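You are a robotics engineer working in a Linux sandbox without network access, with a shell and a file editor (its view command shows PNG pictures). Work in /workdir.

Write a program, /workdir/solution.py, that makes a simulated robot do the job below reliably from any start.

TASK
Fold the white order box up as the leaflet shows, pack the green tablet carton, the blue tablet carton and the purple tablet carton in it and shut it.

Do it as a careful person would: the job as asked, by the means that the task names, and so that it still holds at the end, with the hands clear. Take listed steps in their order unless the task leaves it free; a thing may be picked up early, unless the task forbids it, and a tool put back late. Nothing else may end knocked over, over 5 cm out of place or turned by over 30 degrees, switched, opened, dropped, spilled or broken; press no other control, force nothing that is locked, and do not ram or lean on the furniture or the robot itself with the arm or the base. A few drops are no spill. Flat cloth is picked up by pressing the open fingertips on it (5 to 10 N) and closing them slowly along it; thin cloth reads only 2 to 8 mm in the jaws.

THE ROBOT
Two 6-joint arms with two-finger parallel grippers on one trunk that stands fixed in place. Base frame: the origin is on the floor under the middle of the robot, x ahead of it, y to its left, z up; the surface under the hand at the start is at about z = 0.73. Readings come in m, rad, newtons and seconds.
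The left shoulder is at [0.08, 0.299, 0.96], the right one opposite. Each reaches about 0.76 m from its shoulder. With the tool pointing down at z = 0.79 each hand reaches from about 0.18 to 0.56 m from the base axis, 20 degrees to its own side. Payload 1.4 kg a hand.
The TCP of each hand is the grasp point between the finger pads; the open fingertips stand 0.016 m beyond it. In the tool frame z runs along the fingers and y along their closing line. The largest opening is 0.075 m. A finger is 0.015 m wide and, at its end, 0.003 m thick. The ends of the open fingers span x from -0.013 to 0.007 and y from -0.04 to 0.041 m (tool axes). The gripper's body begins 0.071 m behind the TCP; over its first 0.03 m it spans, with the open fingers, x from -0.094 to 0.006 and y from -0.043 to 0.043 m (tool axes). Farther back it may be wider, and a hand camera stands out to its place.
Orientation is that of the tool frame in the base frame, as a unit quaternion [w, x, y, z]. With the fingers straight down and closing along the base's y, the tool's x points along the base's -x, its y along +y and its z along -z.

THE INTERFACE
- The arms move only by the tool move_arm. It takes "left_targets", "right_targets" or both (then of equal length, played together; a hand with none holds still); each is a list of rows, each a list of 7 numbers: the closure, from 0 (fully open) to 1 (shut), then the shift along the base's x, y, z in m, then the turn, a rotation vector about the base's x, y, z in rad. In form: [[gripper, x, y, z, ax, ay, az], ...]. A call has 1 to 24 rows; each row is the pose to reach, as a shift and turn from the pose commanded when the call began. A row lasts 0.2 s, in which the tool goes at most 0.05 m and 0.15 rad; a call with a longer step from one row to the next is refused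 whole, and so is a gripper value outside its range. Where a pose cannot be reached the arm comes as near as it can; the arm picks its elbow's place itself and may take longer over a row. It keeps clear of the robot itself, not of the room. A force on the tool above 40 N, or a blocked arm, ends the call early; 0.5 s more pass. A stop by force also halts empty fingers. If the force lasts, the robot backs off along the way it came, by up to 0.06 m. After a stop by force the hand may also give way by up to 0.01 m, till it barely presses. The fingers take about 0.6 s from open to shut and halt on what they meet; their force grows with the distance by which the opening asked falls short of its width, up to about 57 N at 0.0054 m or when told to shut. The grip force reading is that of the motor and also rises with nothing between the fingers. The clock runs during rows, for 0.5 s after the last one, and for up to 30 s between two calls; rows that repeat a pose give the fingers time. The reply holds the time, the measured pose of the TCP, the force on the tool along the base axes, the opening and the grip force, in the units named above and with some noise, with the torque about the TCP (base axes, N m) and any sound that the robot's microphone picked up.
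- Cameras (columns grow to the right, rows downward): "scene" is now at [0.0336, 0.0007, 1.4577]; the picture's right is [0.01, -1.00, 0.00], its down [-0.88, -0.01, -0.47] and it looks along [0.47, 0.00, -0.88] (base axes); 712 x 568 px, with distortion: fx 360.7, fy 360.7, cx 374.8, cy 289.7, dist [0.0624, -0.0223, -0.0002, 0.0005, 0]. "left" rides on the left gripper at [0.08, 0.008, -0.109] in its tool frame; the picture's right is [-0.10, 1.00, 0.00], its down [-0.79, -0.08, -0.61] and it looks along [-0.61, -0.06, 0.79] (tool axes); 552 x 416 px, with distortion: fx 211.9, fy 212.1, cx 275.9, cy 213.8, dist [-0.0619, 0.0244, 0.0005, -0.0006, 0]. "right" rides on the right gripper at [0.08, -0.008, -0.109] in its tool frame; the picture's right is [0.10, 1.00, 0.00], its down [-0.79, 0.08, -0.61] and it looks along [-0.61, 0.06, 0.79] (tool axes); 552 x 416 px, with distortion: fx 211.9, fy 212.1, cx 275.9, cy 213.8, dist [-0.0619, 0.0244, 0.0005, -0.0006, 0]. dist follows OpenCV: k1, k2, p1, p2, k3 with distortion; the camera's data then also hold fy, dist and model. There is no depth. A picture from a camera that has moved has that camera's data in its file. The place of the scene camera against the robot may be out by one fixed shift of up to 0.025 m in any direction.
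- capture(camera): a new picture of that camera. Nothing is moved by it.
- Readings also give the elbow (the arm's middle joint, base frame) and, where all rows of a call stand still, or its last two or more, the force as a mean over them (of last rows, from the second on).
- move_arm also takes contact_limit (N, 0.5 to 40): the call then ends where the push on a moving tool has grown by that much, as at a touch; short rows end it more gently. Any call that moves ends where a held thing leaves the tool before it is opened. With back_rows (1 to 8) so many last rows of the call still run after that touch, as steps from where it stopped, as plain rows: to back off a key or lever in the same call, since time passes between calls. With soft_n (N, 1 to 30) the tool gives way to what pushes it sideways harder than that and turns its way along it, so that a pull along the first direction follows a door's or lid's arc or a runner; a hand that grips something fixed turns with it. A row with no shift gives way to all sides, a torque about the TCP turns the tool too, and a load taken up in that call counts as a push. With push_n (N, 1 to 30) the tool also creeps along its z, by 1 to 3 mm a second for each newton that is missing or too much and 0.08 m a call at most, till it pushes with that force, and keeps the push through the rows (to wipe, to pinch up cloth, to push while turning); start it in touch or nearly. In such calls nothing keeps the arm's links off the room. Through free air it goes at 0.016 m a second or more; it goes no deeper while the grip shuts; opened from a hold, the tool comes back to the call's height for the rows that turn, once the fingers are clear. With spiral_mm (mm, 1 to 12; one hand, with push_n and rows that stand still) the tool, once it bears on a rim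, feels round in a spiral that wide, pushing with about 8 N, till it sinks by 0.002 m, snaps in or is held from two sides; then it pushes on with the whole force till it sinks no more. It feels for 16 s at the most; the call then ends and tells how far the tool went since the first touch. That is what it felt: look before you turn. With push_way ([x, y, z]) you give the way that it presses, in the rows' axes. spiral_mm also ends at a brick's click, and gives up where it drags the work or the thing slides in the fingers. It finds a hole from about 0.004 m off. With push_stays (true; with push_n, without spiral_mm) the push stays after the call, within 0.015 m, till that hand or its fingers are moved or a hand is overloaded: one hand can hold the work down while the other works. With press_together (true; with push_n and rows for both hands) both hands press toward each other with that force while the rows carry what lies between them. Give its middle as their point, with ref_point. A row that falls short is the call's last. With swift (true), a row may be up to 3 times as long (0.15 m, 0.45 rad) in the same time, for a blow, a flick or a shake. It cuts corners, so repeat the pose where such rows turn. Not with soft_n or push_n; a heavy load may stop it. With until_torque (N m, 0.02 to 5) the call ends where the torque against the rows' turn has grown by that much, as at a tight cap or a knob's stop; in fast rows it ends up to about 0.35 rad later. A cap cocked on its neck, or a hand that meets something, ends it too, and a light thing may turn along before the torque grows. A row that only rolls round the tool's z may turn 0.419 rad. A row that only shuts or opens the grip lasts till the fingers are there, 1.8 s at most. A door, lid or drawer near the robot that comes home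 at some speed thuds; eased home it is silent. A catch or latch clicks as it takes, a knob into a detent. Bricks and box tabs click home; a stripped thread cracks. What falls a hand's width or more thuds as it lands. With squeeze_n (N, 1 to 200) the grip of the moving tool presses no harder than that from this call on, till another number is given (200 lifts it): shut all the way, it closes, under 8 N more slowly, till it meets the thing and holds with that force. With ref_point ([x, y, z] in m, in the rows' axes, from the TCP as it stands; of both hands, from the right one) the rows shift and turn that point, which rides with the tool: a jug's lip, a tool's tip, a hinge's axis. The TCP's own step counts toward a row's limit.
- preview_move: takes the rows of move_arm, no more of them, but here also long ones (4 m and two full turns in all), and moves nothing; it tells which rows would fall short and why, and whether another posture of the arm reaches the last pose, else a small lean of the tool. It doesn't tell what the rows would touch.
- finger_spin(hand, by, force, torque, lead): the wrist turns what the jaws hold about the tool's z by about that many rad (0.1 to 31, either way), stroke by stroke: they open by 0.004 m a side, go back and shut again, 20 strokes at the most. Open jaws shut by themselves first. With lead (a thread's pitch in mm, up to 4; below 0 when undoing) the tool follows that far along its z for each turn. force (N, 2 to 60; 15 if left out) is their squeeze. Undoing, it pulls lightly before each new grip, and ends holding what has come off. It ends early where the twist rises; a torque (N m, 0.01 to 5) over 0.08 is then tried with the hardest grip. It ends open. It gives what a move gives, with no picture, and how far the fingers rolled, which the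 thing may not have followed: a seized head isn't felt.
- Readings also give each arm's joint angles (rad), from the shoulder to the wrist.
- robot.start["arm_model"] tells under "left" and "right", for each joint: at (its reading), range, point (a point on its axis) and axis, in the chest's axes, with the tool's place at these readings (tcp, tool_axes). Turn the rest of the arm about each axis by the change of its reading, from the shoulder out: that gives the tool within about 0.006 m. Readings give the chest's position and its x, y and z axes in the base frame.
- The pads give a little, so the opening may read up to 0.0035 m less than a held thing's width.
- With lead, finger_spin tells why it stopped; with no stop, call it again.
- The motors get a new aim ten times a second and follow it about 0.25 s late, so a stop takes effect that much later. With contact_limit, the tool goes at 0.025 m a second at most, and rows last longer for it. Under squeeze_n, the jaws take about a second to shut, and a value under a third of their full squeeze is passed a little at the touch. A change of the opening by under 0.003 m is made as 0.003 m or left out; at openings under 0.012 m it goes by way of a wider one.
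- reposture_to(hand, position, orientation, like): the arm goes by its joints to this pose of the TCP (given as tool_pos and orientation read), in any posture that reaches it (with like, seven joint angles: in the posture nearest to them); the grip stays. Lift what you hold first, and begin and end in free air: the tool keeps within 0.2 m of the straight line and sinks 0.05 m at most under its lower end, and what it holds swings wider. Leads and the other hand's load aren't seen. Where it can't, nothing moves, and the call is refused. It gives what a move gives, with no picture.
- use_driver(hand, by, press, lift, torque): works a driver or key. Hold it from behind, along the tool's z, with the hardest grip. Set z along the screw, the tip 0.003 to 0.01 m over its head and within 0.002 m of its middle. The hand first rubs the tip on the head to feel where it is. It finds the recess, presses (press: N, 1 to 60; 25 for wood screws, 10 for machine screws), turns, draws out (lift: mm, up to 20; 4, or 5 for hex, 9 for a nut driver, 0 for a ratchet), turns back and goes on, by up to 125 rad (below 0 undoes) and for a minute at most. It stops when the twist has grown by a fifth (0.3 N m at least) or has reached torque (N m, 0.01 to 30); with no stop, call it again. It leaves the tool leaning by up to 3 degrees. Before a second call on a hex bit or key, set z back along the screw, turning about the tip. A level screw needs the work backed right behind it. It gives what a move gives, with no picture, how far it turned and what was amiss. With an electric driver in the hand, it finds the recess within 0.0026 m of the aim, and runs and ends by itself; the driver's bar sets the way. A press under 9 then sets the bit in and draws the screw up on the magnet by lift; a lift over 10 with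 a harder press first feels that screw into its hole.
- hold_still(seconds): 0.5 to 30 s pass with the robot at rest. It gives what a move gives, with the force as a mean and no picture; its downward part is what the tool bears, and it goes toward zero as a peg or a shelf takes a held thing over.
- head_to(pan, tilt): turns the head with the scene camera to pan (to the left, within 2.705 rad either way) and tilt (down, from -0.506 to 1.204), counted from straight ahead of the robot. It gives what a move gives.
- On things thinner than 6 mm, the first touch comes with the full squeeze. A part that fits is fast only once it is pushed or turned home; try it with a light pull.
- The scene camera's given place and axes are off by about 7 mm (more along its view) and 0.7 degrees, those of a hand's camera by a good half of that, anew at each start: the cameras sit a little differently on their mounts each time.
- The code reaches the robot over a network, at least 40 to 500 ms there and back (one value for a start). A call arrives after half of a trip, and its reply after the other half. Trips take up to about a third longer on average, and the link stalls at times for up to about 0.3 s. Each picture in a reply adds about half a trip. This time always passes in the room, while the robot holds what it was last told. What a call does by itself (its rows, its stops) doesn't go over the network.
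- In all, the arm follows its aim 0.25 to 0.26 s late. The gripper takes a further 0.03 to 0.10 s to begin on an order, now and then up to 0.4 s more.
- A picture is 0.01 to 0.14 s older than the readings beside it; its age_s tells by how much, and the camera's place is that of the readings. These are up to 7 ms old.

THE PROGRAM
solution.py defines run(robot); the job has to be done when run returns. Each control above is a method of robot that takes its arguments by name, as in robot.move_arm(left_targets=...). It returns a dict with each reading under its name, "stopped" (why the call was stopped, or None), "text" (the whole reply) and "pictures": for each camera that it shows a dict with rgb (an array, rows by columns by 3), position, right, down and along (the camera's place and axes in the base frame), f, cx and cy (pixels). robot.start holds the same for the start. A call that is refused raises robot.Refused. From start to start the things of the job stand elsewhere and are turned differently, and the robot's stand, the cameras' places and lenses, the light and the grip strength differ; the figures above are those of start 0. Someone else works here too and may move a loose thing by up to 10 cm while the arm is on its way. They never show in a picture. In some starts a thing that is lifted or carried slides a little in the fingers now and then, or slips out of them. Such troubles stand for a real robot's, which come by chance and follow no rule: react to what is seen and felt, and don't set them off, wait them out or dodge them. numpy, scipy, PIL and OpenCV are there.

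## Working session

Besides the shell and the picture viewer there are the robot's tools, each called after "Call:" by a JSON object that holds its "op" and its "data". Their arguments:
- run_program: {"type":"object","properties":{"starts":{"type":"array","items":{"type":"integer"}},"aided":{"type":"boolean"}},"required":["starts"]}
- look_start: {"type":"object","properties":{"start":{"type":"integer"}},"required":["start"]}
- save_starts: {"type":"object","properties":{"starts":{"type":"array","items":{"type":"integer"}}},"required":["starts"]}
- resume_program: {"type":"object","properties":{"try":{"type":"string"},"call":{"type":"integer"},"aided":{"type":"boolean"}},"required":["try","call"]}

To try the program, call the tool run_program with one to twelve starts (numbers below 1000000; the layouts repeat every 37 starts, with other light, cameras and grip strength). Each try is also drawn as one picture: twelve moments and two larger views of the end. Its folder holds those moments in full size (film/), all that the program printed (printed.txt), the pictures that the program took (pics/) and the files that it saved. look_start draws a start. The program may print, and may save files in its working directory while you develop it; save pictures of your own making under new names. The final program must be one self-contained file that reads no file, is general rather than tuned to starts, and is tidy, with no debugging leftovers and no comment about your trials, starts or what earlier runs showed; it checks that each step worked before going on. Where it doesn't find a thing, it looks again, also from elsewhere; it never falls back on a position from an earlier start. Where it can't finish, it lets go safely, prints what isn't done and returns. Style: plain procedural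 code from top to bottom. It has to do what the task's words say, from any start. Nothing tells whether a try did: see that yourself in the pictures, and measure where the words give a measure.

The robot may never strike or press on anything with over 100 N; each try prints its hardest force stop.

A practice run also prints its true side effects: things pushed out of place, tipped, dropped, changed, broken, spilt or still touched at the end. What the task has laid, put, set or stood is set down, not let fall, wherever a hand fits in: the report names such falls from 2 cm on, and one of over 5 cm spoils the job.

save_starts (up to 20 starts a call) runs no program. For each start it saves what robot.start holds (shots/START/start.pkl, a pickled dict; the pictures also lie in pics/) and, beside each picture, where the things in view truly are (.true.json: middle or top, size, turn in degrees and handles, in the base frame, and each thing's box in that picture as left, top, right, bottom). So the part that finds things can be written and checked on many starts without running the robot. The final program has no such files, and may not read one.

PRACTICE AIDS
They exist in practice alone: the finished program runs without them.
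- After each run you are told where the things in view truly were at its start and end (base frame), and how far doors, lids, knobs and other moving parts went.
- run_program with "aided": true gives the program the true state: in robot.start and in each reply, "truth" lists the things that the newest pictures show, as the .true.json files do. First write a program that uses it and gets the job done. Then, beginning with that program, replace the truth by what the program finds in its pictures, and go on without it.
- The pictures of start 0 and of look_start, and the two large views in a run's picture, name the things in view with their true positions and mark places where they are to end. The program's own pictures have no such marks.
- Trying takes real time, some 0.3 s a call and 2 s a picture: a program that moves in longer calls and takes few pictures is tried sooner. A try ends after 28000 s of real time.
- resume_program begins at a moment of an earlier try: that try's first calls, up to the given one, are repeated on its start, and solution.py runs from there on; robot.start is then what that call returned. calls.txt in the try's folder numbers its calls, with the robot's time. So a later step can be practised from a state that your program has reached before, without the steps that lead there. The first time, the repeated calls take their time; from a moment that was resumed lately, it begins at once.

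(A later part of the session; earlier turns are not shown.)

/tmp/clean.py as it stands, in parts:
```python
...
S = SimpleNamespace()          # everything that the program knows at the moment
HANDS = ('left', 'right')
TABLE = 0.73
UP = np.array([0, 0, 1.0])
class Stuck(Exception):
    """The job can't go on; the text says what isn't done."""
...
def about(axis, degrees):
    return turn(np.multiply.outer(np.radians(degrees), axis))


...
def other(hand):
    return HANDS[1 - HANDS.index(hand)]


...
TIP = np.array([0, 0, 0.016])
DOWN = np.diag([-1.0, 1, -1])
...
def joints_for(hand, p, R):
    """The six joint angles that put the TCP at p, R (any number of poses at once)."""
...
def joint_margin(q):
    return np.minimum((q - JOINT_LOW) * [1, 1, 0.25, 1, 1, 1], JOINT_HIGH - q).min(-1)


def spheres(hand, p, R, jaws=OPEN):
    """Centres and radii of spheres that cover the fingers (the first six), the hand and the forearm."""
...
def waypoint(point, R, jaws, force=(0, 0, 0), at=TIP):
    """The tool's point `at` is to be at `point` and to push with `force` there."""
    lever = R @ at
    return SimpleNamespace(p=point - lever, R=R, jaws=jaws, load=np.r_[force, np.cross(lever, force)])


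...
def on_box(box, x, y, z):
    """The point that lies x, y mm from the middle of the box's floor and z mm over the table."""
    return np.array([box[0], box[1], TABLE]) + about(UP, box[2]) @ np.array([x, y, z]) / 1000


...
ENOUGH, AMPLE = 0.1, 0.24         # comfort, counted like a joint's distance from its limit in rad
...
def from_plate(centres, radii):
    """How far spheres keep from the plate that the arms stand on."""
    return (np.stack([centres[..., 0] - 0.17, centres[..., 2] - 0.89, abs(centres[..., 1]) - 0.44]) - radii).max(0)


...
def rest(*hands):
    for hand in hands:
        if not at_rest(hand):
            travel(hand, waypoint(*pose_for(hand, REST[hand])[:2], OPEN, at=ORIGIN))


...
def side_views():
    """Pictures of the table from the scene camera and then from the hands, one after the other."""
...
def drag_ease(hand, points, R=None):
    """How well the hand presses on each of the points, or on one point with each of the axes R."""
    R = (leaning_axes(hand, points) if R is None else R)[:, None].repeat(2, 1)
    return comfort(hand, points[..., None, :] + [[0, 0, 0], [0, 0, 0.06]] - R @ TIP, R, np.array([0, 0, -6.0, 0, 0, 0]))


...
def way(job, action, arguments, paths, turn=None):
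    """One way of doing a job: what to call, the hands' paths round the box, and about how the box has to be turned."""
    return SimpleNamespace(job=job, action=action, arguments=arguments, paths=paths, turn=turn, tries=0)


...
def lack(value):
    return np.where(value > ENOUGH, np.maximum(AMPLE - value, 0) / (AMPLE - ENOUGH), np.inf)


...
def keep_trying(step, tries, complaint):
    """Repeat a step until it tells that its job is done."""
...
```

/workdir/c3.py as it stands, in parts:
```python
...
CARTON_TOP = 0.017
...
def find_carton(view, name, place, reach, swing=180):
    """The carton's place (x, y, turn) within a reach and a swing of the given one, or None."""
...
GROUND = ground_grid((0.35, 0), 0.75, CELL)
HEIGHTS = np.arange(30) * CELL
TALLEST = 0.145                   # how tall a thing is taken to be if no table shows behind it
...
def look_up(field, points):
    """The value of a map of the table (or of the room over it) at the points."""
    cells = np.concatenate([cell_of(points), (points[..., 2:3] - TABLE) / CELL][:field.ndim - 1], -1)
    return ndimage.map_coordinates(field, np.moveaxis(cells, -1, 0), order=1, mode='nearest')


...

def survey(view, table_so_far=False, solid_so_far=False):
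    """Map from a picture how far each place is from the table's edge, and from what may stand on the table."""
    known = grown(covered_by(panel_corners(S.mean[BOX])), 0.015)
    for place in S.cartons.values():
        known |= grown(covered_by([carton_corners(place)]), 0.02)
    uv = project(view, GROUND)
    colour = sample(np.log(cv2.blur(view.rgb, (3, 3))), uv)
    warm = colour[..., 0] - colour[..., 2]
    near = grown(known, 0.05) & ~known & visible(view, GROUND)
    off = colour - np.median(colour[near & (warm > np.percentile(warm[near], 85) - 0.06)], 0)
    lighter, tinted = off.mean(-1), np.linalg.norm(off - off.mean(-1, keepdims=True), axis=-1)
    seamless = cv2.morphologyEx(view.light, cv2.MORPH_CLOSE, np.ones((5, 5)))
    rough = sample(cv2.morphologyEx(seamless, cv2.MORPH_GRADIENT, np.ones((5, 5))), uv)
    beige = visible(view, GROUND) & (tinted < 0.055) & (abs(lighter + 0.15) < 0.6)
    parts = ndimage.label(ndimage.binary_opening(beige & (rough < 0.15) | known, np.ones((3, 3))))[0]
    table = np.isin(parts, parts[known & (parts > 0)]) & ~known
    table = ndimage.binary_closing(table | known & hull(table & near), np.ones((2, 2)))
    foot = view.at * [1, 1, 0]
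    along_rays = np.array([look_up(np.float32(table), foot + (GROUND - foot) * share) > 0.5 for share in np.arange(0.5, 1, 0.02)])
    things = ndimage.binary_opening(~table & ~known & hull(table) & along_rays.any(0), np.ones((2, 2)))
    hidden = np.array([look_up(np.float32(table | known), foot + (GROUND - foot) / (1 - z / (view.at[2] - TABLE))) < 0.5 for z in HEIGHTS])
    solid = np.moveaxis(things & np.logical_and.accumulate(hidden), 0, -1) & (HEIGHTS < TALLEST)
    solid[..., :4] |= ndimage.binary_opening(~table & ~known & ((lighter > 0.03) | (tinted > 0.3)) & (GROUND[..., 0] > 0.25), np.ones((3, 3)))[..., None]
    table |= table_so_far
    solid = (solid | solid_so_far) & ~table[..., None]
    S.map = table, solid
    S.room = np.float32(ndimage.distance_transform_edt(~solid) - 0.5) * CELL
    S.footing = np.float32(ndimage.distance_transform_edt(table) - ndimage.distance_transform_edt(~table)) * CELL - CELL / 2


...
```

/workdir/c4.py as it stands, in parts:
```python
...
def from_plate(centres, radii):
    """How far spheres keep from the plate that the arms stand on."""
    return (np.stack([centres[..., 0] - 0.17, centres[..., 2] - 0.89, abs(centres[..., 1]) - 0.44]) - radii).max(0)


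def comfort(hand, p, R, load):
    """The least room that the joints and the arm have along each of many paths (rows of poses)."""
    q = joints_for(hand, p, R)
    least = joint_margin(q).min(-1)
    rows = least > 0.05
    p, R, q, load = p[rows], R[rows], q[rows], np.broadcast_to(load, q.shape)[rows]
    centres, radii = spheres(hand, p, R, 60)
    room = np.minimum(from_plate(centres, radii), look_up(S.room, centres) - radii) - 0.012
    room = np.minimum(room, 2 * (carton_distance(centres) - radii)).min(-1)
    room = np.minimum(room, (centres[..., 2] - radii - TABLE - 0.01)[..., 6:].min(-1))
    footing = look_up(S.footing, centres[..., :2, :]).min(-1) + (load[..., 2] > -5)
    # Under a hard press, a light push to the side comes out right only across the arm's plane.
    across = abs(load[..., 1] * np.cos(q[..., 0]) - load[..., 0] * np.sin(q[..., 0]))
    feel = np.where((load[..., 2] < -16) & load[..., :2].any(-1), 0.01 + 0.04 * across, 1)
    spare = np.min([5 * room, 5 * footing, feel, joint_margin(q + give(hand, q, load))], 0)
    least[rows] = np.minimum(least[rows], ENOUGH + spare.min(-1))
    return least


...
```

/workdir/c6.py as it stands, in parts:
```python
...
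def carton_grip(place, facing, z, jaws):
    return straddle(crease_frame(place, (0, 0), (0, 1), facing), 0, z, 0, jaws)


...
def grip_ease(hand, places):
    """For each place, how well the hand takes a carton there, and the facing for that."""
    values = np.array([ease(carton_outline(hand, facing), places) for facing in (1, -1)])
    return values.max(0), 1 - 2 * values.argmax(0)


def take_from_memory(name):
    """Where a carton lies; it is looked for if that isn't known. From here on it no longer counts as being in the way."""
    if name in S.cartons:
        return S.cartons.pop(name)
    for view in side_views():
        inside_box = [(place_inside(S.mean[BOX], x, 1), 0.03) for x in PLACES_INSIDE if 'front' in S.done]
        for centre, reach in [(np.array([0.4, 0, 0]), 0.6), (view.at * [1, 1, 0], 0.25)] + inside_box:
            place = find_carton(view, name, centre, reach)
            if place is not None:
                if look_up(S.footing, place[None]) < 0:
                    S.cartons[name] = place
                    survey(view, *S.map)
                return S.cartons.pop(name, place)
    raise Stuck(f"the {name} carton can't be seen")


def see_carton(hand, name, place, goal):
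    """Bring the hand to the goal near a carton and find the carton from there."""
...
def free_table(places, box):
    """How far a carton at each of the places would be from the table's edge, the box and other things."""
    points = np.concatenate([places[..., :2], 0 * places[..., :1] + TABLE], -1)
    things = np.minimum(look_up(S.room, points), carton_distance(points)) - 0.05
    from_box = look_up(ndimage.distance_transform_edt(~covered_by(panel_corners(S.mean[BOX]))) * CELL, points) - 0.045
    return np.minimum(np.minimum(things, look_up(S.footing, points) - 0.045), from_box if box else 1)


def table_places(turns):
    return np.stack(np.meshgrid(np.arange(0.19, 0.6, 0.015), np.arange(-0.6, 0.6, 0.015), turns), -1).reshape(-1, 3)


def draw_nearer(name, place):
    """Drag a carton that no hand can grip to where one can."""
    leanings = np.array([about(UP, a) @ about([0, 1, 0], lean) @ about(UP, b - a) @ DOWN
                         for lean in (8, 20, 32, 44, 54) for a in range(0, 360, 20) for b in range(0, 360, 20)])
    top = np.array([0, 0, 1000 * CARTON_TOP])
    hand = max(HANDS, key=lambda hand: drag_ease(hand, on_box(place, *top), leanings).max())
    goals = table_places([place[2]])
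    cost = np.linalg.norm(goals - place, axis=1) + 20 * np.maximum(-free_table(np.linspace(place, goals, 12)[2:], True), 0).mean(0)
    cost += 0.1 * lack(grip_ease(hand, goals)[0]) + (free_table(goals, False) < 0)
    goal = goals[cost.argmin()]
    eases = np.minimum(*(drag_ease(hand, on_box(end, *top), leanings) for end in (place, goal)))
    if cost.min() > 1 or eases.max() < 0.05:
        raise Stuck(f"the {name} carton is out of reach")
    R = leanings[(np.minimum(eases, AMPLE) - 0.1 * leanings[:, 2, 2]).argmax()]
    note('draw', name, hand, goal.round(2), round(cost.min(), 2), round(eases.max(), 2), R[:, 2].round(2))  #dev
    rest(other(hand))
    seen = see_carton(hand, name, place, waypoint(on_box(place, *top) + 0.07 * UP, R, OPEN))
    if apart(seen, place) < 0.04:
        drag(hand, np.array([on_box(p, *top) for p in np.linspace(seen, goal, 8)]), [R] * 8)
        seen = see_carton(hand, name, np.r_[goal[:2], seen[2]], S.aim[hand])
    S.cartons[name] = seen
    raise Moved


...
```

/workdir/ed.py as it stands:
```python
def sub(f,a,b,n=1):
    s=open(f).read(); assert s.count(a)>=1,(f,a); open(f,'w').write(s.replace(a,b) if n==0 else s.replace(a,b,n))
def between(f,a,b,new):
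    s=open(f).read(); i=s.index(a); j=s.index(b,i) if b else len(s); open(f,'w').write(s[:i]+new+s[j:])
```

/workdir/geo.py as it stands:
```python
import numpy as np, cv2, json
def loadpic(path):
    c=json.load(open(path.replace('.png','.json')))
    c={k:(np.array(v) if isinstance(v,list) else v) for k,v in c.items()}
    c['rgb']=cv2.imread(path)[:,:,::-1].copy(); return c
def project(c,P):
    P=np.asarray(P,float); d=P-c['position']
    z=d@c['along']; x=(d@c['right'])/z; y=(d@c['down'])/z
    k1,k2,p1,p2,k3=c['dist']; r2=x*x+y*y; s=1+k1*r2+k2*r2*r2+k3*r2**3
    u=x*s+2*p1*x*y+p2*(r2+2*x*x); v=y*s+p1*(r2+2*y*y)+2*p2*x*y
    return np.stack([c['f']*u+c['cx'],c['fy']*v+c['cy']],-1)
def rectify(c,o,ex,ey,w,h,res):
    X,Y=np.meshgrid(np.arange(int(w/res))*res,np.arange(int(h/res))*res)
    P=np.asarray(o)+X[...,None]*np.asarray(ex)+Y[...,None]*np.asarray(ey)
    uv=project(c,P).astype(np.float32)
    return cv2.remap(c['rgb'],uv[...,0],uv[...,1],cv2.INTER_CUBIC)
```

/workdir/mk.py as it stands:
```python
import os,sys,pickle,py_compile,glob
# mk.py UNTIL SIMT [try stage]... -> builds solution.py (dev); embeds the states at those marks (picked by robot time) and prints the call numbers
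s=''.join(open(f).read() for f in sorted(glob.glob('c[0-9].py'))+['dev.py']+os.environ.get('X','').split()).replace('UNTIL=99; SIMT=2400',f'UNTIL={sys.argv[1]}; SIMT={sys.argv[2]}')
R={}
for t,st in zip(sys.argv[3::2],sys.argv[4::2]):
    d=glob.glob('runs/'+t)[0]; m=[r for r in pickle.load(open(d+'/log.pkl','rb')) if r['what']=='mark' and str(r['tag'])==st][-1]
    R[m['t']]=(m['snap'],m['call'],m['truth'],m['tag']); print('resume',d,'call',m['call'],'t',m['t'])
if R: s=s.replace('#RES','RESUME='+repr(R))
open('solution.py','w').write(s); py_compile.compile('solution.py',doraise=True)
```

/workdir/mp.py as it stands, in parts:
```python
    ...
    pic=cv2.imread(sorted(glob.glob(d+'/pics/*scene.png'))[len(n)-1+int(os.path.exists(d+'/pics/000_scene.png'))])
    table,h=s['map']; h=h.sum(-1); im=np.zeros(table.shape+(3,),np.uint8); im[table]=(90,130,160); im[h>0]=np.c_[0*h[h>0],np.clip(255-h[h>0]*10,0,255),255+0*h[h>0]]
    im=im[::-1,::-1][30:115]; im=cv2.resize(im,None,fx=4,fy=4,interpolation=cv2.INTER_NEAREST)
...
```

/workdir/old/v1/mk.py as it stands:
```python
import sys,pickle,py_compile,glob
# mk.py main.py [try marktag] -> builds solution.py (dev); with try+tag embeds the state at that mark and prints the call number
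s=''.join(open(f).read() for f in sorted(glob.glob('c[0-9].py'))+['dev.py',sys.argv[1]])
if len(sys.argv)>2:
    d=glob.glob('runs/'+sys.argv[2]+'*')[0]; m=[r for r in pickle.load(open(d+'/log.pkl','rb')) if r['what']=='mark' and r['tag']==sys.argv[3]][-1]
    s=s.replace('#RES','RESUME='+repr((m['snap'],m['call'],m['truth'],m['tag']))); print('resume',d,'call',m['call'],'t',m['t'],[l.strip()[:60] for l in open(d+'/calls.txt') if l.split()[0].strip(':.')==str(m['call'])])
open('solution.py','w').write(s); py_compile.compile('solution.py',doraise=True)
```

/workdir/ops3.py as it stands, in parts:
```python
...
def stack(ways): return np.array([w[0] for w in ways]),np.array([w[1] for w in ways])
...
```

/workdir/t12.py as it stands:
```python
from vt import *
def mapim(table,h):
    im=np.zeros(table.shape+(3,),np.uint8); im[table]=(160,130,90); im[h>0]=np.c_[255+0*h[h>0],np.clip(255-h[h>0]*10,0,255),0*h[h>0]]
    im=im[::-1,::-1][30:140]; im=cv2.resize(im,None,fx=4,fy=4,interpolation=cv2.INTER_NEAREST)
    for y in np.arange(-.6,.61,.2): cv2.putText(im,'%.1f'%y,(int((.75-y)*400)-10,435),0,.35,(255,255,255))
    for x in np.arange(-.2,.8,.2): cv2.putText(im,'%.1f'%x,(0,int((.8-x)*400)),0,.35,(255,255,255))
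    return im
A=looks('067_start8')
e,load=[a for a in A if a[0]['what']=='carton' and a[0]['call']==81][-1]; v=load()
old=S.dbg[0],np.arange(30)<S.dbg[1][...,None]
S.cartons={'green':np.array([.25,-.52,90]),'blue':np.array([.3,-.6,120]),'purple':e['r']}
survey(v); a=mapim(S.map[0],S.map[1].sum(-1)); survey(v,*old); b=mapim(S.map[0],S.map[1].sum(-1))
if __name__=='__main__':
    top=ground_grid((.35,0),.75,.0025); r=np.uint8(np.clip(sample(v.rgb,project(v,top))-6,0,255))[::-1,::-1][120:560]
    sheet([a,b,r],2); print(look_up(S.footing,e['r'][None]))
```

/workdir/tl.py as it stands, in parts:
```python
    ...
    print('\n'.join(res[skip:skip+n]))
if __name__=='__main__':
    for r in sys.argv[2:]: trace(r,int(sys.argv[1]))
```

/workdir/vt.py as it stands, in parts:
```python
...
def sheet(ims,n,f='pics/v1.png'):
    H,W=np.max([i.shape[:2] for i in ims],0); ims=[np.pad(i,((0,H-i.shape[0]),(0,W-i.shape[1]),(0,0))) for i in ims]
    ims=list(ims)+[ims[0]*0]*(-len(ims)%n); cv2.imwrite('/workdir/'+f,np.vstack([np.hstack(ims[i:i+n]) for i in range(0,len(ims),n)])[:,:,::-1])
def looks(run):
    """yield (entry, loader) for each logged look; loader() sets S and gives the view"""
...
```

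View /workdir/pics/v1.png

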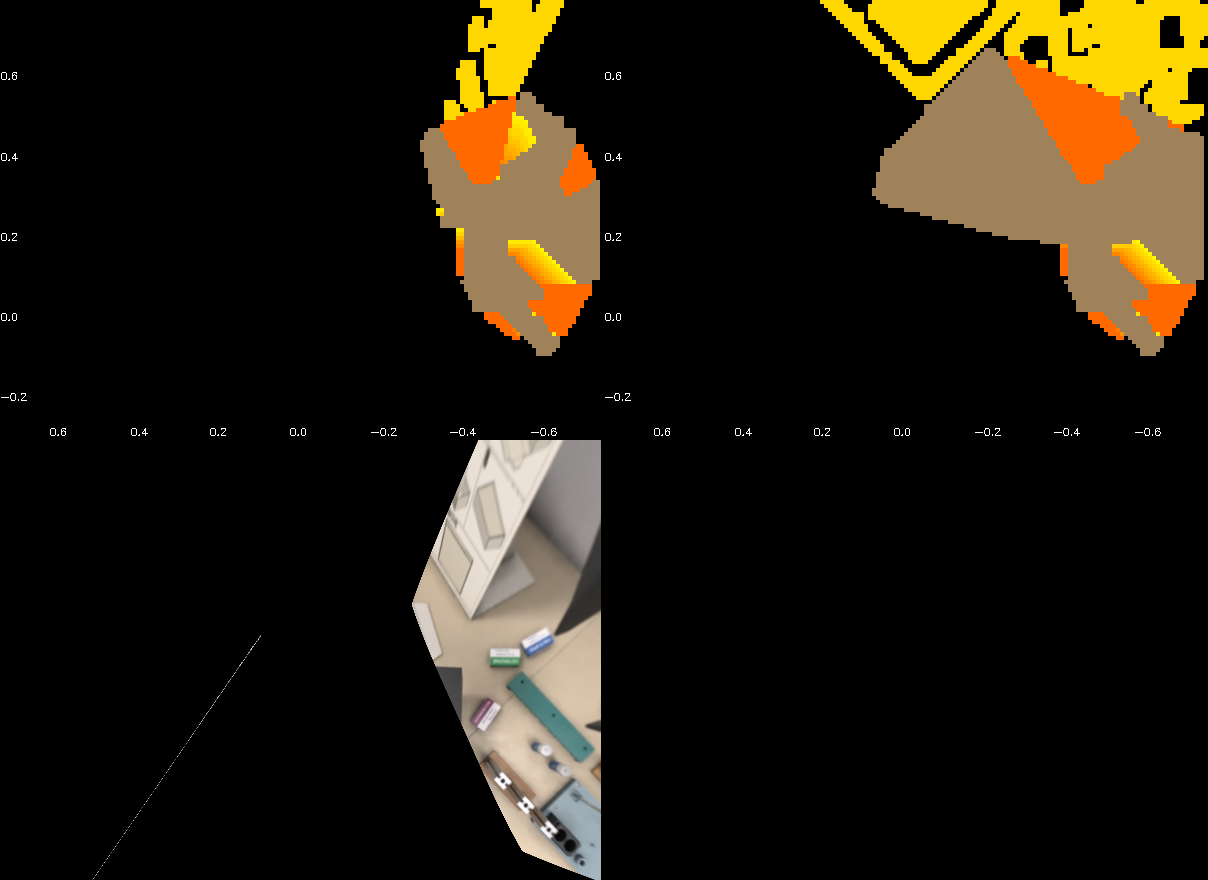

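```bash
cd /workdir && cat > t13.py <<'E'
from t12 import *
place=e['r']; S.cartons={}
leanings = np.array([about(UP, a) @ about([0, 1, 0], lean) @ about(UP, b - a) @ DOWN for lean in (8, 20, 32, 44, 54) for a in range(0, 360, 20) for b in range(0, 360, 20)])
def parts(hand,pt,R):
    p=pt-R@TIP; q=joints_for(hand,p,R); c,r=spheres(hand,p,R,60)
    return joint_margin(q),from_plate(c,r).min(-1),(look_up(S.room,c)-r).min(-1)
for pl in (place,np.array([.098,-.489,-35])):
  for room in ('map','none'):
    keep=S.room
    if room=='none': S.room=np.ones((2,2,2))
    pt=on_box(pl,0,0,17); v=drag_ease('right',pt,leanings); k=v.argsort()[::-1][:3]
    print(pl.round(2),room,'grip',grip_ease('right',pl)[0].round(2),[(v[i].round(2),leanings[i][:,2].round(2),leanings[i][:,0].round(2),np.round(parts('right',pt,leanings[i]),3)) for i in k[:2]])
    S.room=keep
for f in (1,-1):
  for lean in (0,10,20,30,-10,-20,-30):
    w=carton_grip(place,f,6,60); R=w.R@about([0,1,0],lean); print(f,lean,np.round(parts('right',on_box(place,0,0,6),R),3),end=' | ')
E
python3 t13.py
```

```text
[  0.12  -0.46 -35.  ] map grip [-0.22] [(np.float64(0.05), array([-0.41,  0.34, -0.85]), array([ 0.91,  0.07, -0.41]), array([ 0.05 , -0.016, -0.012])), (np.float64(0.05), array([ 0.32,  0.12, -0.94]), array([ 0.74, -0.65,  0.17]), array([ 0.049, -0.057, -0.021]))]
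[  0.12  -0.46 -35.  ] none grip [-0.22] [(np.float64(0.12), array([-0.76,  0.28, -0.59]), array([0.24, 0.96, 0.14]), array([0.373, 0.015, 0.958])), (np.float64(0.11), array([ 0.12,  0.68, -0.72]), array([-0.22,  0.73,  0.65]), array([0.391, 0.017, 0.958]))]
[  0.1   -0.49 -35.  ] map grip [-0.12] [(np.float64(0.05), array([-0.41,  0.34, -0.85]), array([-0.52, -0.85, -0.09]), array([ 0.05 , -0.013, -0.03 ])), (np.float64(0.05), array([-0.11,  0.09, -0.99]), array([ 0.93, -0.34, -0.13]), array([ 0.049, -0.015, -0.017]))]
[  0.1   -0.49 -35.  ] none grip [-0.12] [(np.float64(0.2), array([-0.76,  0.28, -0.59]), array([ 0.43,  0.89, -0.14]), array([0.366, 0.032, 0.958])), (np.float64(0.18), array([ 0.35,  0.6 , -0.72]), array([-0.79,  0.6 ,  0.12]), array([0.394, 0.029, 0.958]))]
1 0 [ 0.423 -0.052 -0.024] | 1 10 [ 0.542 -0.039 -0.034] | 1 20 [ 0.501 -0.03  -0.03 ] | 1 30 [ 0.459 -0.014 -0.027] | 1 -10 [ 0.272 -0.069 -0.005] | 1 -20 [ 0.133 -0.083 -0.001] | 1 -30 [ 0.014 -0.091 -0.004] | -1 0 [-0.26  -0.066 -0.013] | -1 10 [-0.075 -0.076 -0.012] | -1 20 [-0.032 -0.084 -0.01 ] | -1 30 [-0.028 -0.091 -0.004] | -1 -10 [-0.415 -0.055 -0.009] | -1 -20 [-0.544 -0.043 -0.008] | -1 -30 [-0.652 -0.03  -0.003] | 
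```

```bash
cd /workdir && python3 - <<'E'
from ed import *
between('c3.py',"    hidden = np.array([look_up","    S.room = np.float32",'''    hidden = np.stack([look_up(np.float32(table | known), foot + (GROUND - foot) / (1 - z / (view.at[2] - TABLE))) < 0.5
                       for z in HEIGHTS], -1)
    solid = things[..., None] & np.logical_and.accumulate(hidden, -1) & (HEIGHTS < TALLEST)
    gaudy = ~table & ~known & ((lighter > 0.03) | (tinted > 0.3)) & (GROUND[..., 0] > 0.25)
    solid[..., :4] |= ndimage.binary_opening(gaudy, np.ones((3, 3)))[..., None]
    if earlier:
        table = table | earlier.table
        solid = solid & np.logical_and.accumulate(earlier.hidden, -1) | earlier.solid & np.logical_and.accumulate(hidden, -1)
        hidden &= earlier.hidden
    S.map = SimpleNamespace(table=table, solid=solid, hidden=hidden)
''')
sub('c3.py',"def survey(view, table_so_far=False, solid_so_far=False):","def survey(view, earlier=None):")
sub('c3.py','''from what may stand on the table."""''','''from what may stand on the table.

    With an earlier map, that one is added to: wherever either picture shows the table behind a place, nothing stands there.
    """''')
sub('c6.py',"survey(view, *S.map)","survey(view, S.map)")
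sub('mp.py',"table,h=s['map']; h=h.sum(-1)","table,h=s['map'].table,s['map'].solid.sum(-1)")
between('t12.py',"A=looks","if __name__",'''A=looks('067_start8')
e,load=[a for a in A if a[0]['what']=='carton' and a[0]['call']==81][-1]; v=load(); box=S.mean.copy()
e0,load0=[a for a in A if a[0]['what']=='carton' and a[0]['call']==18][0]; v0=load0()
S.cartons={a[0]['a'][0]:a[0]['r'] for a in A if a[0]['what']=='carton' and a[0]['call']==18 and a[0]['r'] is not None}
survey(v0); old=S.map; a=mapim(S.map.table,S.map.solid.sum(-1)); S.mean=box
S.cartons={'green':np.array([.25,-.52,90]),'blue':np.array([.3,-.6,120]),'purple':e['r']}
survey(v,old); b=mapim(S.map.table,S.map.solid.sum(-1))
''')
sub('t12.py',"sheet([a,b,r],2)","sheet([a,b],2)")
E
rm -f pics/v1.png; python3 t12.py; python3 t13.py | grep map | cut -c1-400
```

```text
[0.0565]
[  0.12  -0.46 -35.  ] map grip [-0.22] [(np.float64(0.05), array([-0.41,  0.34, -0.85]), array([ 0.91,  0.07, -0.41]), array([ 0.05 , -0.016, -0.012])), (np.float64(0.05), array([ 0.32,  0.12, -0.94]), array([ 0.74, -0.65,  0.17]), array([ 0.049, -0.057, -0.021]))]
[  0.1   -0.49 -35.  ] map grip [-0.12] [(np.float64(0.05), array([-0.41,  0.34, -0.85]), array([-0.52, -0.85, -0.09]), array([ 0.05 , -0.013, -0.03 ])), (np.float64(0.05), array([-0.11,  0.09, -0.99]), array([ 0.93, -0.34, -0.13]), array([ 0.049, -0.015, -0.017]))]
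```

View /workdir/pics/v1.png

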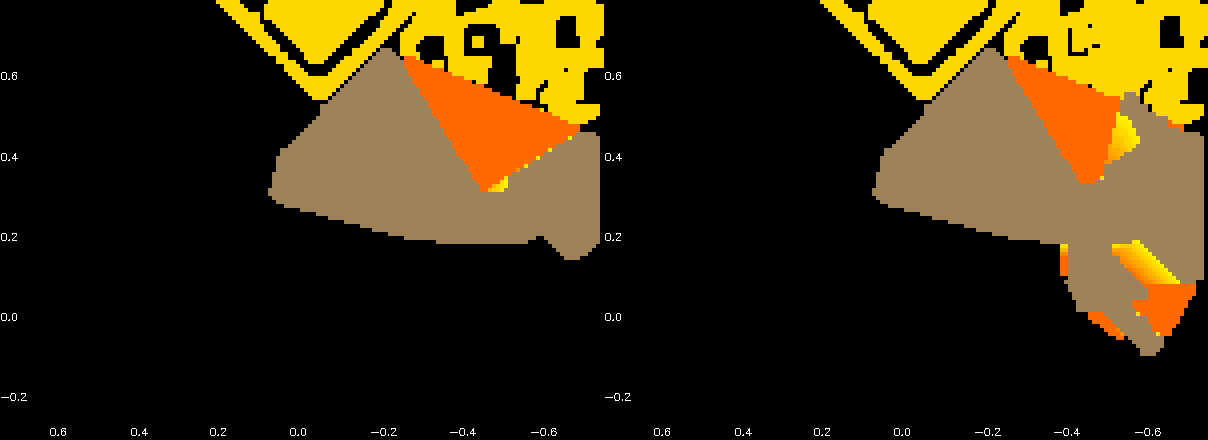

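```bash
cd /workdir && cat > t13.py <<'E'
from t12 import *
place=e['r']; S.cartons={}
leanings = np.array([about(UP, a) @ about([0, 1, 0], lean) @ about(UP, b - a) @ DOWN for lean in range(10,71,6) for a in range(0, 360, 10) for b in range(0, 360, 10)])
def parts(hand,pt,R):
    p=pt-R@TIP; q=joints_for(hand,p,R); c,r=spheres(hand,p,R,10)
    return np.stack([joint_margin(q),from_plate(c,r).min(-1),(look_up(S.room,c)-r).min(-1),(look_up(S.room,c)-r).argmin(-1),from_plate(c,r).argmin(-1)],-1)
for pl in (place,np.array([.098,-.489,-35])):
    pt=on_box(pl,0,0,17); P=parts('right',pt,leanings); P2=parts('right',pt+.06*UP,leanings)
    for name,v in (('low',np.min([P[:,0]/10,P[:,1],P[:,2]],0)),('both',np.min([P[:,0]/10,P[:,1],P[:,2],P2[:,0]/10,P2[:,1],P2[:,2]],0))):
        for i in v.argsort()[::-1][:3]: print(pl.round(2),name,v[i].round(3),leanings[i][:,2].round(2),leanings[i][:,0].round(2),P[i].round(3),P2[i].round(3))
E
python3 t13.py
```

```text
[  0.12  -0.46 -35.  ] low 0.003 [-0.14  0.24 -0.96] [ 0.94  0.35 -0.05] [0.544 0.004 0.003 7.    9.   ] [0.526 0.004 0.023 6.    9.   ]
[  0.12  -0.46 -35.  ] low 0.002 [-0.13  0.35 -0.93] [ 0.98  0.19 -0.07] [0.5   0.01  0.002 7.    3.   ] [0.5   0.01  0.017 6.    3.   ]
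[  0.12  -0.46 -35.  ] low 0.002 [-0.14  0.24 -0.96] [0.87 0.5  0.  ] [ 0.537  0.005  0.002  8.    12.   ] [0.52  0.008 0.019 6.    9.   ]
[  0.12  -0.46 -35.  ] both 0.003 [-0.14  0.24 -0.96] [ 0.94  0.35 -0.05] [0.544 0.004 0.003 7.    9.   ] [0.526 0.004 0.023 6.    9.   ]
[  0.12  -0.46 -35.  ] both 0.002 [-0.13  0.35 -0.93] [ 0.98  0.19 -0.07] [0.5   0.01  0.002 7.    3.   ] [0.5   0.01  0.017 6.    3.   ]
[  0.12  -0.46 -35.  ] both 0.002 [-0.14  0.24 -0.96] [0.87 0.5  0.  ] [ 0.537  0.005  0.002  8.    12.   ] [0.52  0.008 0.019 6.    9.   ]
[  0.1   -0.49 -35.  ] low 0.003 [-0.26  0.09 -0.96] [ 0.97  0.01 -0.26] [0.268 0.007 0.003 7.    9.   ] [0.268 0.007 0.034 8.    9.   ]
[  0.1   -0.49 -35.  ] low 0.003 [-0.27 -0.05 -0.96] [ 0.83  0.49 -0.26] [ 0.445  0.003  0.005  7.    12.   ] [ 0.54   0.003  0.031  4.    12.   ]
[  0.1   -0.49 -35.  ] low 0.003 [-0.28  0.   -0.96] [ 0.83  0.5  -0.24] [ 0.494  0.004  0.003  8.    12.   ] [ 0.541  0.004  0.029  4.    12.   ]
[  0.1   -0.49 -35.  ] both 0.003 [-0.26  0.09 -0.96] [ 0.97  0.01 -0.26] [0.268 0.007 0.003 7.    9.   ] [0.268 0.007 0.034 8.    9.   ]
[  0.1   -0.49 -35.  ] both 0.003 [-0.27 -0.05 -0.96] [ 0.83  0.49 -0.26] [ 0.445  0.003  0.005  7.    12.   ] [ 0.54   0.003  0.031  4.    12.   ]
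[  0.1   -0.49 -35.  ] both 0.003 [-0.28  0.   -0.96] [ 0.83  0.5  -0.24] [ 0.494  0.004  0.003  8.    12.   ] [ 0.541  0.004  0.029  4.    12.   ]
```

```bash
cd /workdir && python3 - <<'E'
from ed import *
sub('c4.py',"""    least = joint_margin(q).min(-1)
    rows = least > 0.05
""","""    least = joint_margin(q).min(-1)
    rows = least > 0.05
    least[~rows] -= 1
""")
sub('c6.py',"for lean in (8, 20, 32, 44, 54) for a in range(0, 360, 20) for b in range(0, 360, 20)])","for lean in (8, 16, 24, 34, 44, 54) for a in range(0, 360, 15) for b in range(0, 360, 15)])")
sub('c6.py',"if cost.min() > 1 or eases.max() < 0.05:","if cost.min() > 1 or eases.max() < 0:")
E
cat > t13.py <<'E'
from t12 import *
import vt
def note(*a): print(*a)
def stop(*a): raise KeyError
vt.note=note; vt.rest=stop
for pl in (e['r'],np.array([.098,-.489,-35]),np.array([.108,-.475,-35])):
    S.cartons={}; t=time.time()
    try: draw_nearer('purple',pl)
    except (KeyError,Stuck) as x: print(repr(x),time.time()-t)
E
python3 t13.py
```

```text
Stuck('the purple carton is out of reach') 0.12285757064819336
draw purple right [  0.31  -0.55 -35.  ] 0.67 0.0 [ 0.14  0.24 -0.96]
KeyError() 0.12327933311462402
draw purple right [  0.3   -0.54 -35.  ] 0.6 0.02 [-0.14  0.24 -0.96]
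KeyError() 0.12245607376098633
```

```bash
cd /workdir && python3 - <<'E'
from ed import *
between('c6.py',"def draw_nearer(name","    rest(other(hand))\n    seen = see_carton(hand, name, place, waypoint(",'''def draw_nearer(name, place):
    """Drag a carton that no hand can grip to where one can, or else a part of the way."""
    leanings = np.array([about(UP, a) @ about([0, 1, 0], lean) @ about(UP, b - a) @ DOWN
                         for lean in (8, 16, 24, 34, 44, 54) for a in range(0, 360, 15) for b in range(0, 360, 15)])
    top = np.array([0, 0, 1000 * CARTON_TOP])
    hand = max(HANDS, key=lambda hand: drag_ease(hand, on_box(place, *top), leanings).max())
    goals = table_places([place[2]])
    goals = goals[(np.linalg.norm(goals - place, axis=1) > 0.03) & (free_table(goals, False) > 0)]
    cost = np.linalg.norm(goals - place, axis=1) + 20 * np.maximum(-free_table(np.linspace(place, goals, 12)[2:], True), 0).mean(0)
    for goal in goals[np.argsort(cost + 0.1 * np.minimum(lack(grip_ease(hand, goals)[0]), 4))[:30]]:
        eases = np.min([drag_ease(hand, on_box(each, *top), leanings) for each in np.linspace(place, goal, 4)], 0)
        if eases.max() > -0.02:
            break
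    else:
        raise Stuck(f"the {name} carton is out of reach")
    R = leanings[(np.minimum(eases, AMPLE) - 0.1 * leanings[:, 2, 2]).argmax()]
    note('draw', name, hand, goal.round(2), round(cost.min(), 2), round(eases.max(), 2), R[:, 2].round(2), R[:, 0].round(2))  #dev
''')
E
sed -i 's/^for pl in .*/for pl in (e["r"],np.array([.098,-.489,-35]),np.array([.108,-.475,-35]),np.array([.22,-.46,-35]),np.array([.23,-.48,-20]),np.array([.23,-.48,-60])):/' t13.py; python3 t13.py
```

```text
draw purple right [  0.33  -0.57 -35.  ] 0.08 -0.02 [-0.35  0.2  -0.91] [ 0.83  0.52 -0.2 ]
KeyError() 1.1653048992156982
Stuck('the purple carton is out of reach') 1.7915878295898438
Stuck('the purple carton is out of reach') 1.8163447380065918
draw purple right [  0.31  -0.58 -35.  ] 0.03 0.11 [-0.28  0.   -0.96] [-0.48  0.87  0.14]
KeyError() 0.14236950874328613
draw purple right [  0.31  -0.58 -20.  ] 0.03 0.13 [-0.24 -0.14 -0.96] [-0.5   0.87 -0.  ]
KeyError() 0.14041638374328613
draw purple right [  0.28  -0.54 -60.  ] 0.03 0.13 [-0.24 -0.14 -0.96] [-0.5   0.87 -0.  ]
KeyError() 0.15075993537902832
```

```bash
cd /workdir && cat > xb.py <<'E'
def stages():
    def extra():
        for view in side_views():
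            find_carton(view,'purple',view.at*[1,1,0],.25)
    return [lambda: keep_trying(get_bearings,3,'bearings'), extra]
E
X=xb.py python3 mk.py 8 400
```

```text
(no output)
```

Call:
{"op": "run_program", "data": {"starts": [8], "aided": true}}

```text
start 8: the program ran to its end; ended at 78 s after 40 calls; force stops 0; side effects: none; picture: runs/076_start8/film.png
truly, at the start (base frame, m): white order box middle [0.263, -0.102, 0.731], turned -150.0 degrees; green tablet carton middle [0.366, 0.074, 0.738], turned -82.0 degrees; white order box inside top [0.263, -0.103, 0.733], turned -150.0 degrees; blue tablet carton middle [0.518, -0.12, 0.738], turned -55.0 degrees; white order box left front ear middle [0.316, 0.02, 0.731], turned to -0.0 degrees (shut 90.0, open 0.0); white order box wall top middle [0.213, -0.014, 0.731], turned to -0.0 degrees (shut 90.0, open 0.0); white order box front wall middle [0.224, -0.034, 0.731], turned to -0.0 degrees (shut 90.0, open 0.0); white order box inner wall middle [0.201, 0.007, 0.731], turned to -0.0 degrees (shut 90.0, open 0.0); white order box left side middle [0.356, -0.049, 0.731], turned to 0.0 degrees (shut 90.0, open 0.0); white order box left back ear middle [0.393, -0.115, 0.731], turned to 0.0 degrees (shut 90.0, open 0.0); white order box back wall middle [0.301, -0.169, 0.731], turned to -0.0 degrees (shut 90.0, open 0.0); white order box right side middle [0.169, -0.155, 0.731], turned to 0.0 degrees (shut 90.0, open 0.0); white order box lid flap middle [0.37, -0.29, 0.731], turned to 0.0 degrees (shut 90.0, open 0.0); leaflet middle [0.557, -0.411, 0.863], turned -147.0 degrees; white order box right lid wing middle [0.253, -0.281, 0.731], turned to 0.0 degrees (shut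 90.0, open 0.0); white order box lid middle [0.336, -0.231, 0.731], turned to -0.0 degrees (shut 90.0, open 0.0)
truly, at the end (base frame, m): white order box middle [0.263, -0.102, 0.731], turned -150.0 degrees; green tablet carton middle [0.366, 0.074, 0.738], turned -82.0 degrees; white order box inside top [0.263, -0.103, 0.733], turned -150.0 degrees; blue tablet carton middle [0.518, -0.12, 0.738], turned -55.0 degrees; purple tablet carton middle [0.098, -0.489, 0.738], turned -33.0 degrees; grooved post middle [-0.022, -0.507, 0.794], turned -135.0 degrees; grooved post middle [-0.062, -0.547, 0.794], turned -135.0 degrees; battery middle [0.021, -0.619, 0.755], turned -135.0 degrees; lamp bar middle [0.096, -0.648, 0.738], turned -135.0 degrees; grooved post middle [-0.101, -0.586, 0.794], turned -135.0 degrees; battery middle [-0.023, -0.663, 0.755], turned -135.0 degrees; peg board middle [-0.062, -0.547, 0.744], turned -135.0 degrees; black panel middle [-0.052, -0.81, 0.791], turned -135.0 degrees; white order box right lid wing middle [0.253, -0.281, 0.731], turned to 0.0 degrees (shut 90.0, open 0.0); white order box right back ear middle [0.208, -0.221, 0.731], turned to 0.0 degrees (shut 90.0, open 0.0); white order box lid flap middle [0.37, -0.29, 0.731], turned to 0.0 degrees (shut 90.0, open 0.0)
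truly, parts that move: white order box left front ear turns from 90 (shut) to 0 (open) degrees: -0 at the start, -0 to -0 on the way, -0 at the end; white order box wall top turns from 90 (shut) to 0 (open) degrees: -0 at the start, -0 to -0 on the way, -0 at the end; white order box front wall turns from 90 (shut) to 0 (open) degrees: -0 at the start, -0 to -0 on the way, -0 at the end; white order box inner wall turns from 90 (shut) to 0 (open) degrees: -0 at the start, -0 to -0 on the way, -0 at the end; white order box left side turns from 90 (shut) to 0 (open) degrees: 0 at the start, 0 to 0 on the way, 0 at the end; white order box left back ear turns from 90 (shut) to 0 (open) degrees: 0 at the start, 0 to 0 on the way, 0 at the end; white order box back wall turns from 90 (shut) to 0 (open) degrees: -0 at the start, -0 to -0 on the way, -0 at the end; white order box right side turns from 90 (shut) to 0 (open) degrees: 0 at the start, 0 to 0 on the way, 0 at the end
```

```bash
cd /workdir && cat > t12.py <<'E'
from vt import *
import vt
def mapim(table,h):
    im=np.zeros(table.shape+(3,),np.uint8); im[table]=(160,130,90); im[h>0]=np.c_[255+0*h[h>0],np.clip(255-h[h>0]*17,0,255),0*h[h>0]]
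    im=im[::-1,::-1][40:130,60:]; im=cv2.resize(im,None,fx=4,fy=4,interpolation=cv2.INTER_NEAREST)
    for y in np.arange(-.6,.1,.2): cv2.putText(im,'%.1f'%y,(int((.15-y)*400)-10,355),0,.35,(255,255,255))
    for x in np.arange(0,.7,.2): cv2.putText(im,'%.1f'%x,(0,int((.7-x)*400)),0,.35,(255,255,255))
    return im
A=[a for a in looks('076_start8') if a[0]['what']=='carton']
V=[(e,load()) for e,load in A[-7:]]; ims=[]; m=S.map; cart=S.cartons; ims.append(mapim(m.table,m.solid.sum(-1)))
for e,v in V[4:]:
    print(v.at.round(2),e['r'])
    if e['r'] is not None and 'purple' not in cart: cart['purple']=e['r']
    survey(v,m); m=S.map; ims.append(mapim(m.table,m.solid.sum(-1)))
if __name__=='__main__':
    sheet(ims+[cv2.resize(np.uint8(np.clip(v.rgb-6,0,255)),(364,274)) for e,v in V[3:]],4)
def note(*a): print(*a)
def stop(*a): raise KeyError
vt.note=note; vt.rest=stop
for pl in (cart['purple'],np.array([.098,-.489,-35]),np.array([.108,-.475,-35])):
    S.cartons={}; t=time.time()
    try: draw_nearer('purple',pl)
    except (KeyError,Stuck) as x: print(repr(x),time.time()-t)
E
rm -f pics/v1.png; python3 t12.py
```

```text
[ 0.09 -0.42  1.1 ] [  0.1139  -0.4616 -35.    ]
[ 0.18 -0.36  1.1 ] None
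[ 0.18 -0.25  1.1 ] None
draw purple right [  0.33  -0.58 -35.  ] 0.08 -0.02 [-0.35  0.2  -0.91] [ 0.83  0.52 -0.2 ]
KeyError() 0.8356752395629883
draw purple right [  0.31  -0.54 -35.  ] 0.1 -0.02 [-0.04  0.13 -0.99] [-0.97 -0.26 -0.  ]
KeyError() 0.661534309387207
draw purple right [  0.19  -0.46 -35.  ] 0.08 -0.02 [-0.28  0.   -0.96] [ 0.68  0.71 -0.19]
KeyError() 0.45984482765197754
```

View /workdir/pics/v1.png

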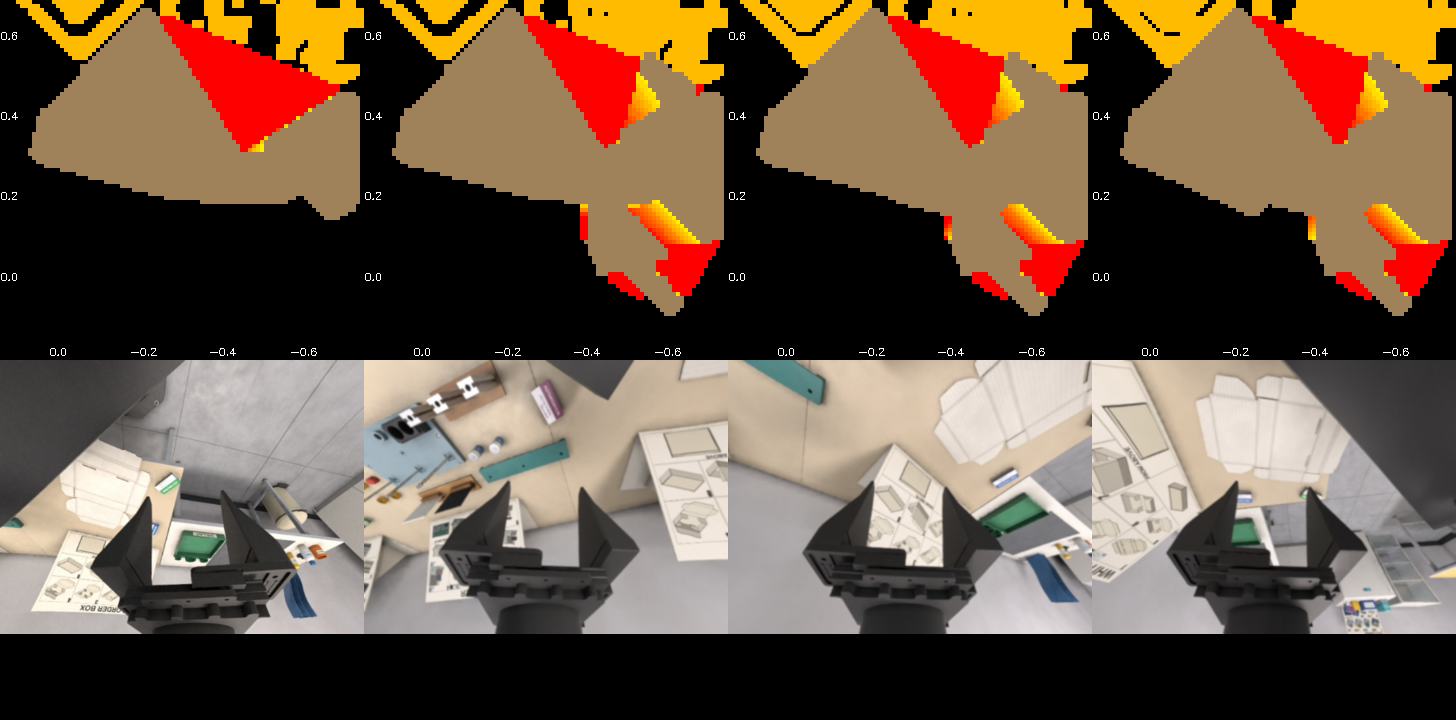

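```bash
cd /workdir && sed -i 's/abs(centres\[..., 1\]) - 0.44\]/abs(centres[..., 1]) - 0.42]/' c4.py && sed -i 's/for e,v in V\[4:\]:/for e,v in V[4:5]:/; s/^for pl in .*/for pl in (cart["purple"],np.array([.098,-.489,-35]),np.array([.108,-.475,-35]),np.array([.19,-.45,-35]),np.array([.19,-.46,-20]),np.array([.18,-.46,-60]),np.array([.17,-.45,-35])):/' t12.py && python3 t12.py | grep -v KeyE
```

```text
[ 0.09 -0.42  1.1 ] [  0.1139  -0.4616 -35.    ]
draw purple right [  0.24  -0.45 -35.  ] 0.15 -0.02 [-0.14  0.   -0.99] [ 0.86  0.5  -0.12]
draw purple right [  0.24  -0.43 -35.  ] 0.21 -0.02 [-0.24  0.14 -0.96] [-0.7  -0.71  0.07]
draw purple right [  0.22  -0.45 -35.  ] 0.17 -0.02 [-0.27 -0.07 -0.96] [ 0.83  0.49 -0.27]
draw purple right [  0.28  -0.52 -35.  ] 0.07 0.06 [ 0.    0.14 -0.99] [-1.  0. -0.]
draw purple right [  0.31  -0.6  -20.  ] 0.07 0.07 [-0.19  0.19 -0.96] [-0.95 -0.27  0.14]
draw purple right [  0.27  -0.48 -60.  ] 0.09 0.02 [-0.19 -0.19 -0.96] [ 0.24  0.94 -0.24]
draw purple right [  0.28  -0.52 -35.  ] 0.11 0.03 [-0.39 -0.11 -0.91] [-0.26  0.97 -0.  ]
```

```bash
cd /workdir && python3 - <<'E'
from ed import *
between('c6.py',"    goals = table_places([place[2]])","    rest(other(hand))\n    seen = see_carton(hand, name, place, waypoint(",'''    leanings = leanings[np.argsort(-drag_ease(hand, on_box(place, *top), leanings))[:500]]
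    goals = table_places([place[2]])
    goals = goals[(np.linalg.norm(goals - place, axis=1) > 0.03) & (free_table(goals, False) > 0)]
    cost = np.linalg.norm(goals - place, axis=1) + 20 * np.maximum(-free_table(np.linspace(place, goals, 12)[2:], True), 0).mean(0)
    cost += 0.1 * np.minimum(lack(grip_ease(hand, goals)[0]), 4)
    best = np.argsort(cost)[:40]
    eases = np.array([np.min([drag_ease(hand, on_box(each, *top), leanings) for each in np.linspace(place, goal, 4)], 0)
                      for goal in goals[best]])
    if not (eases > 0).any():
        raise Stuck(f"the {name} carton is out of reach")
    worth = np.minimum(eases, AMPLE) + 3 * np.minimum(eases, 0.05) - 0.1 * leanings[:, 2, 2] - 0.5 * cost[best, None]
    i, j = np.unravel_index(worth.argmax(), worth.shape)
    goal, R = goals[best[i]], leanings[j]
    note('draw', name, hand, goal.round(2), round(cost[best[i]], 2), round(eases[i, j], 2), R[:, 2].round(2), R[:, 0].round(2))  #dev
''')
E
python3 t12.py | grep -v KeyE; grep -h draw runs/074*/log.txt runs/069*/log.txt | head -20
```

```text
[ 0.09 -0.42  1.1 ] [  0.1139  -0.4616 -35.    ]
Stuck('the purple carton is out of reach') 0.5966653823852539
draw purple right [  0.37  -0.6  -35.  ] 0.72 0.0 [-0.12  0.07 -0.99] [-0.86 -0.5   0.07]
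Stuck('the purple carton is out of reach') 0.593353271484375
draw purple right [  0.31  -0.58 -35.  ] 0.28 0.08 [-0.07  0.12 -0.99] [-1.   -0.    0.07]
draw purple right [  0.31  -0.6  -20.  ] 0.29 0.07 [-0.19  0.19 -0.96] [-0.95 -0.27  0.14]
draw purple right [  0.34  -0.6  -60.  ] 0.32 0.05 [-0.19  0.19 -0.96] [-0.95 -0.27  0.14]
draw purple right [  0.3   -0.54 -35.  ] 0.35 0.03 [-0.35  0.2  -0.91] [-0.89  0.22  0.39]
      draw blue left [  0.48   0.24 164.  ] 0.11 0.34 [ 0.26 -0.22 -0.94]
      draw blue left [ 0.51  0.14 53.  ] 0.12 0.28 [ 0.41 -0.34 -0.85]
      draw blue left [ 0.51  0.17 70.  ] 0.14 0.3 [ 0.41 -0.34 -0.85]
      draw purple right [   0.48   -0.28 -160.  ] 0.09 0.31 [ 0.26 -0.22 -0.94]
      draw blue left [  0.49   0.26 140.  ] 0.15 0.23 [ 0.5   0.18 -0.85]
      draw blue left [  0.57   0.33 117.  ] 0.21 0.23 [ 0.69 -0.   -0.72]
      draw blue left [  0.46   0.17 153.  ] 0.17 0.3 [ 0.41 -0.34 -0.85]
      draw purple right [ 0.45 -0.33 -3.  ] 0.11 0.21 [ 0.53 -0.45 -0.72]
      draw blue left [   0.46    0.17 -187.  ] 0.1 0.34 [ 0.17 -0.3  -0.94]
      draw blue right [   0.51   -0.3  -187.  ] 0.33 0.23 [ 0.69 -0.   -0.72]
      draw purple right [   0.43   -0.4  -158.  ] 0.06 0.31 [ 0.32 -0.12 -0.94]
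      draw blue left [   0.49    0.3  -140.  ] 0.1 0.26 [ 0.32  0.12 -0.94]
      draw blue left [  0.49   0.23 -68.  ] 0.08 0.34 [ 0.17 -0.3  -0.94]
      draw green left [ 0.33  0.26 -5.  ] 0.04 0.4 [-0.14  0.   -0.99]
      draw blue left [  0.48   0.18 -67.  ] 0.14 0.31 [ 0.26 -0.46 -0.85]
      draw purple right [ 0.48 -0.19 40.  ] 0.1 0.18 [ 0.41 -0.34 -0.85]
      draw green left [0.46 0.17 3.  ] 0.13 0.29 [ 0.34 -0.   -0.94]
      draw blue left [  0.54   0.26 102.  ] 0.12 0.26 [ 0.53 -0.   -0.85]
      draw blue left [   0.54    0.27 -260.  ] 0.18 0.23 [ 0.65 -0.24 -0.72]
      draw blue left [ 0.48  0.26 -8.  ] 0.04 0.25 [-0.06  0.34 -0.94]
```

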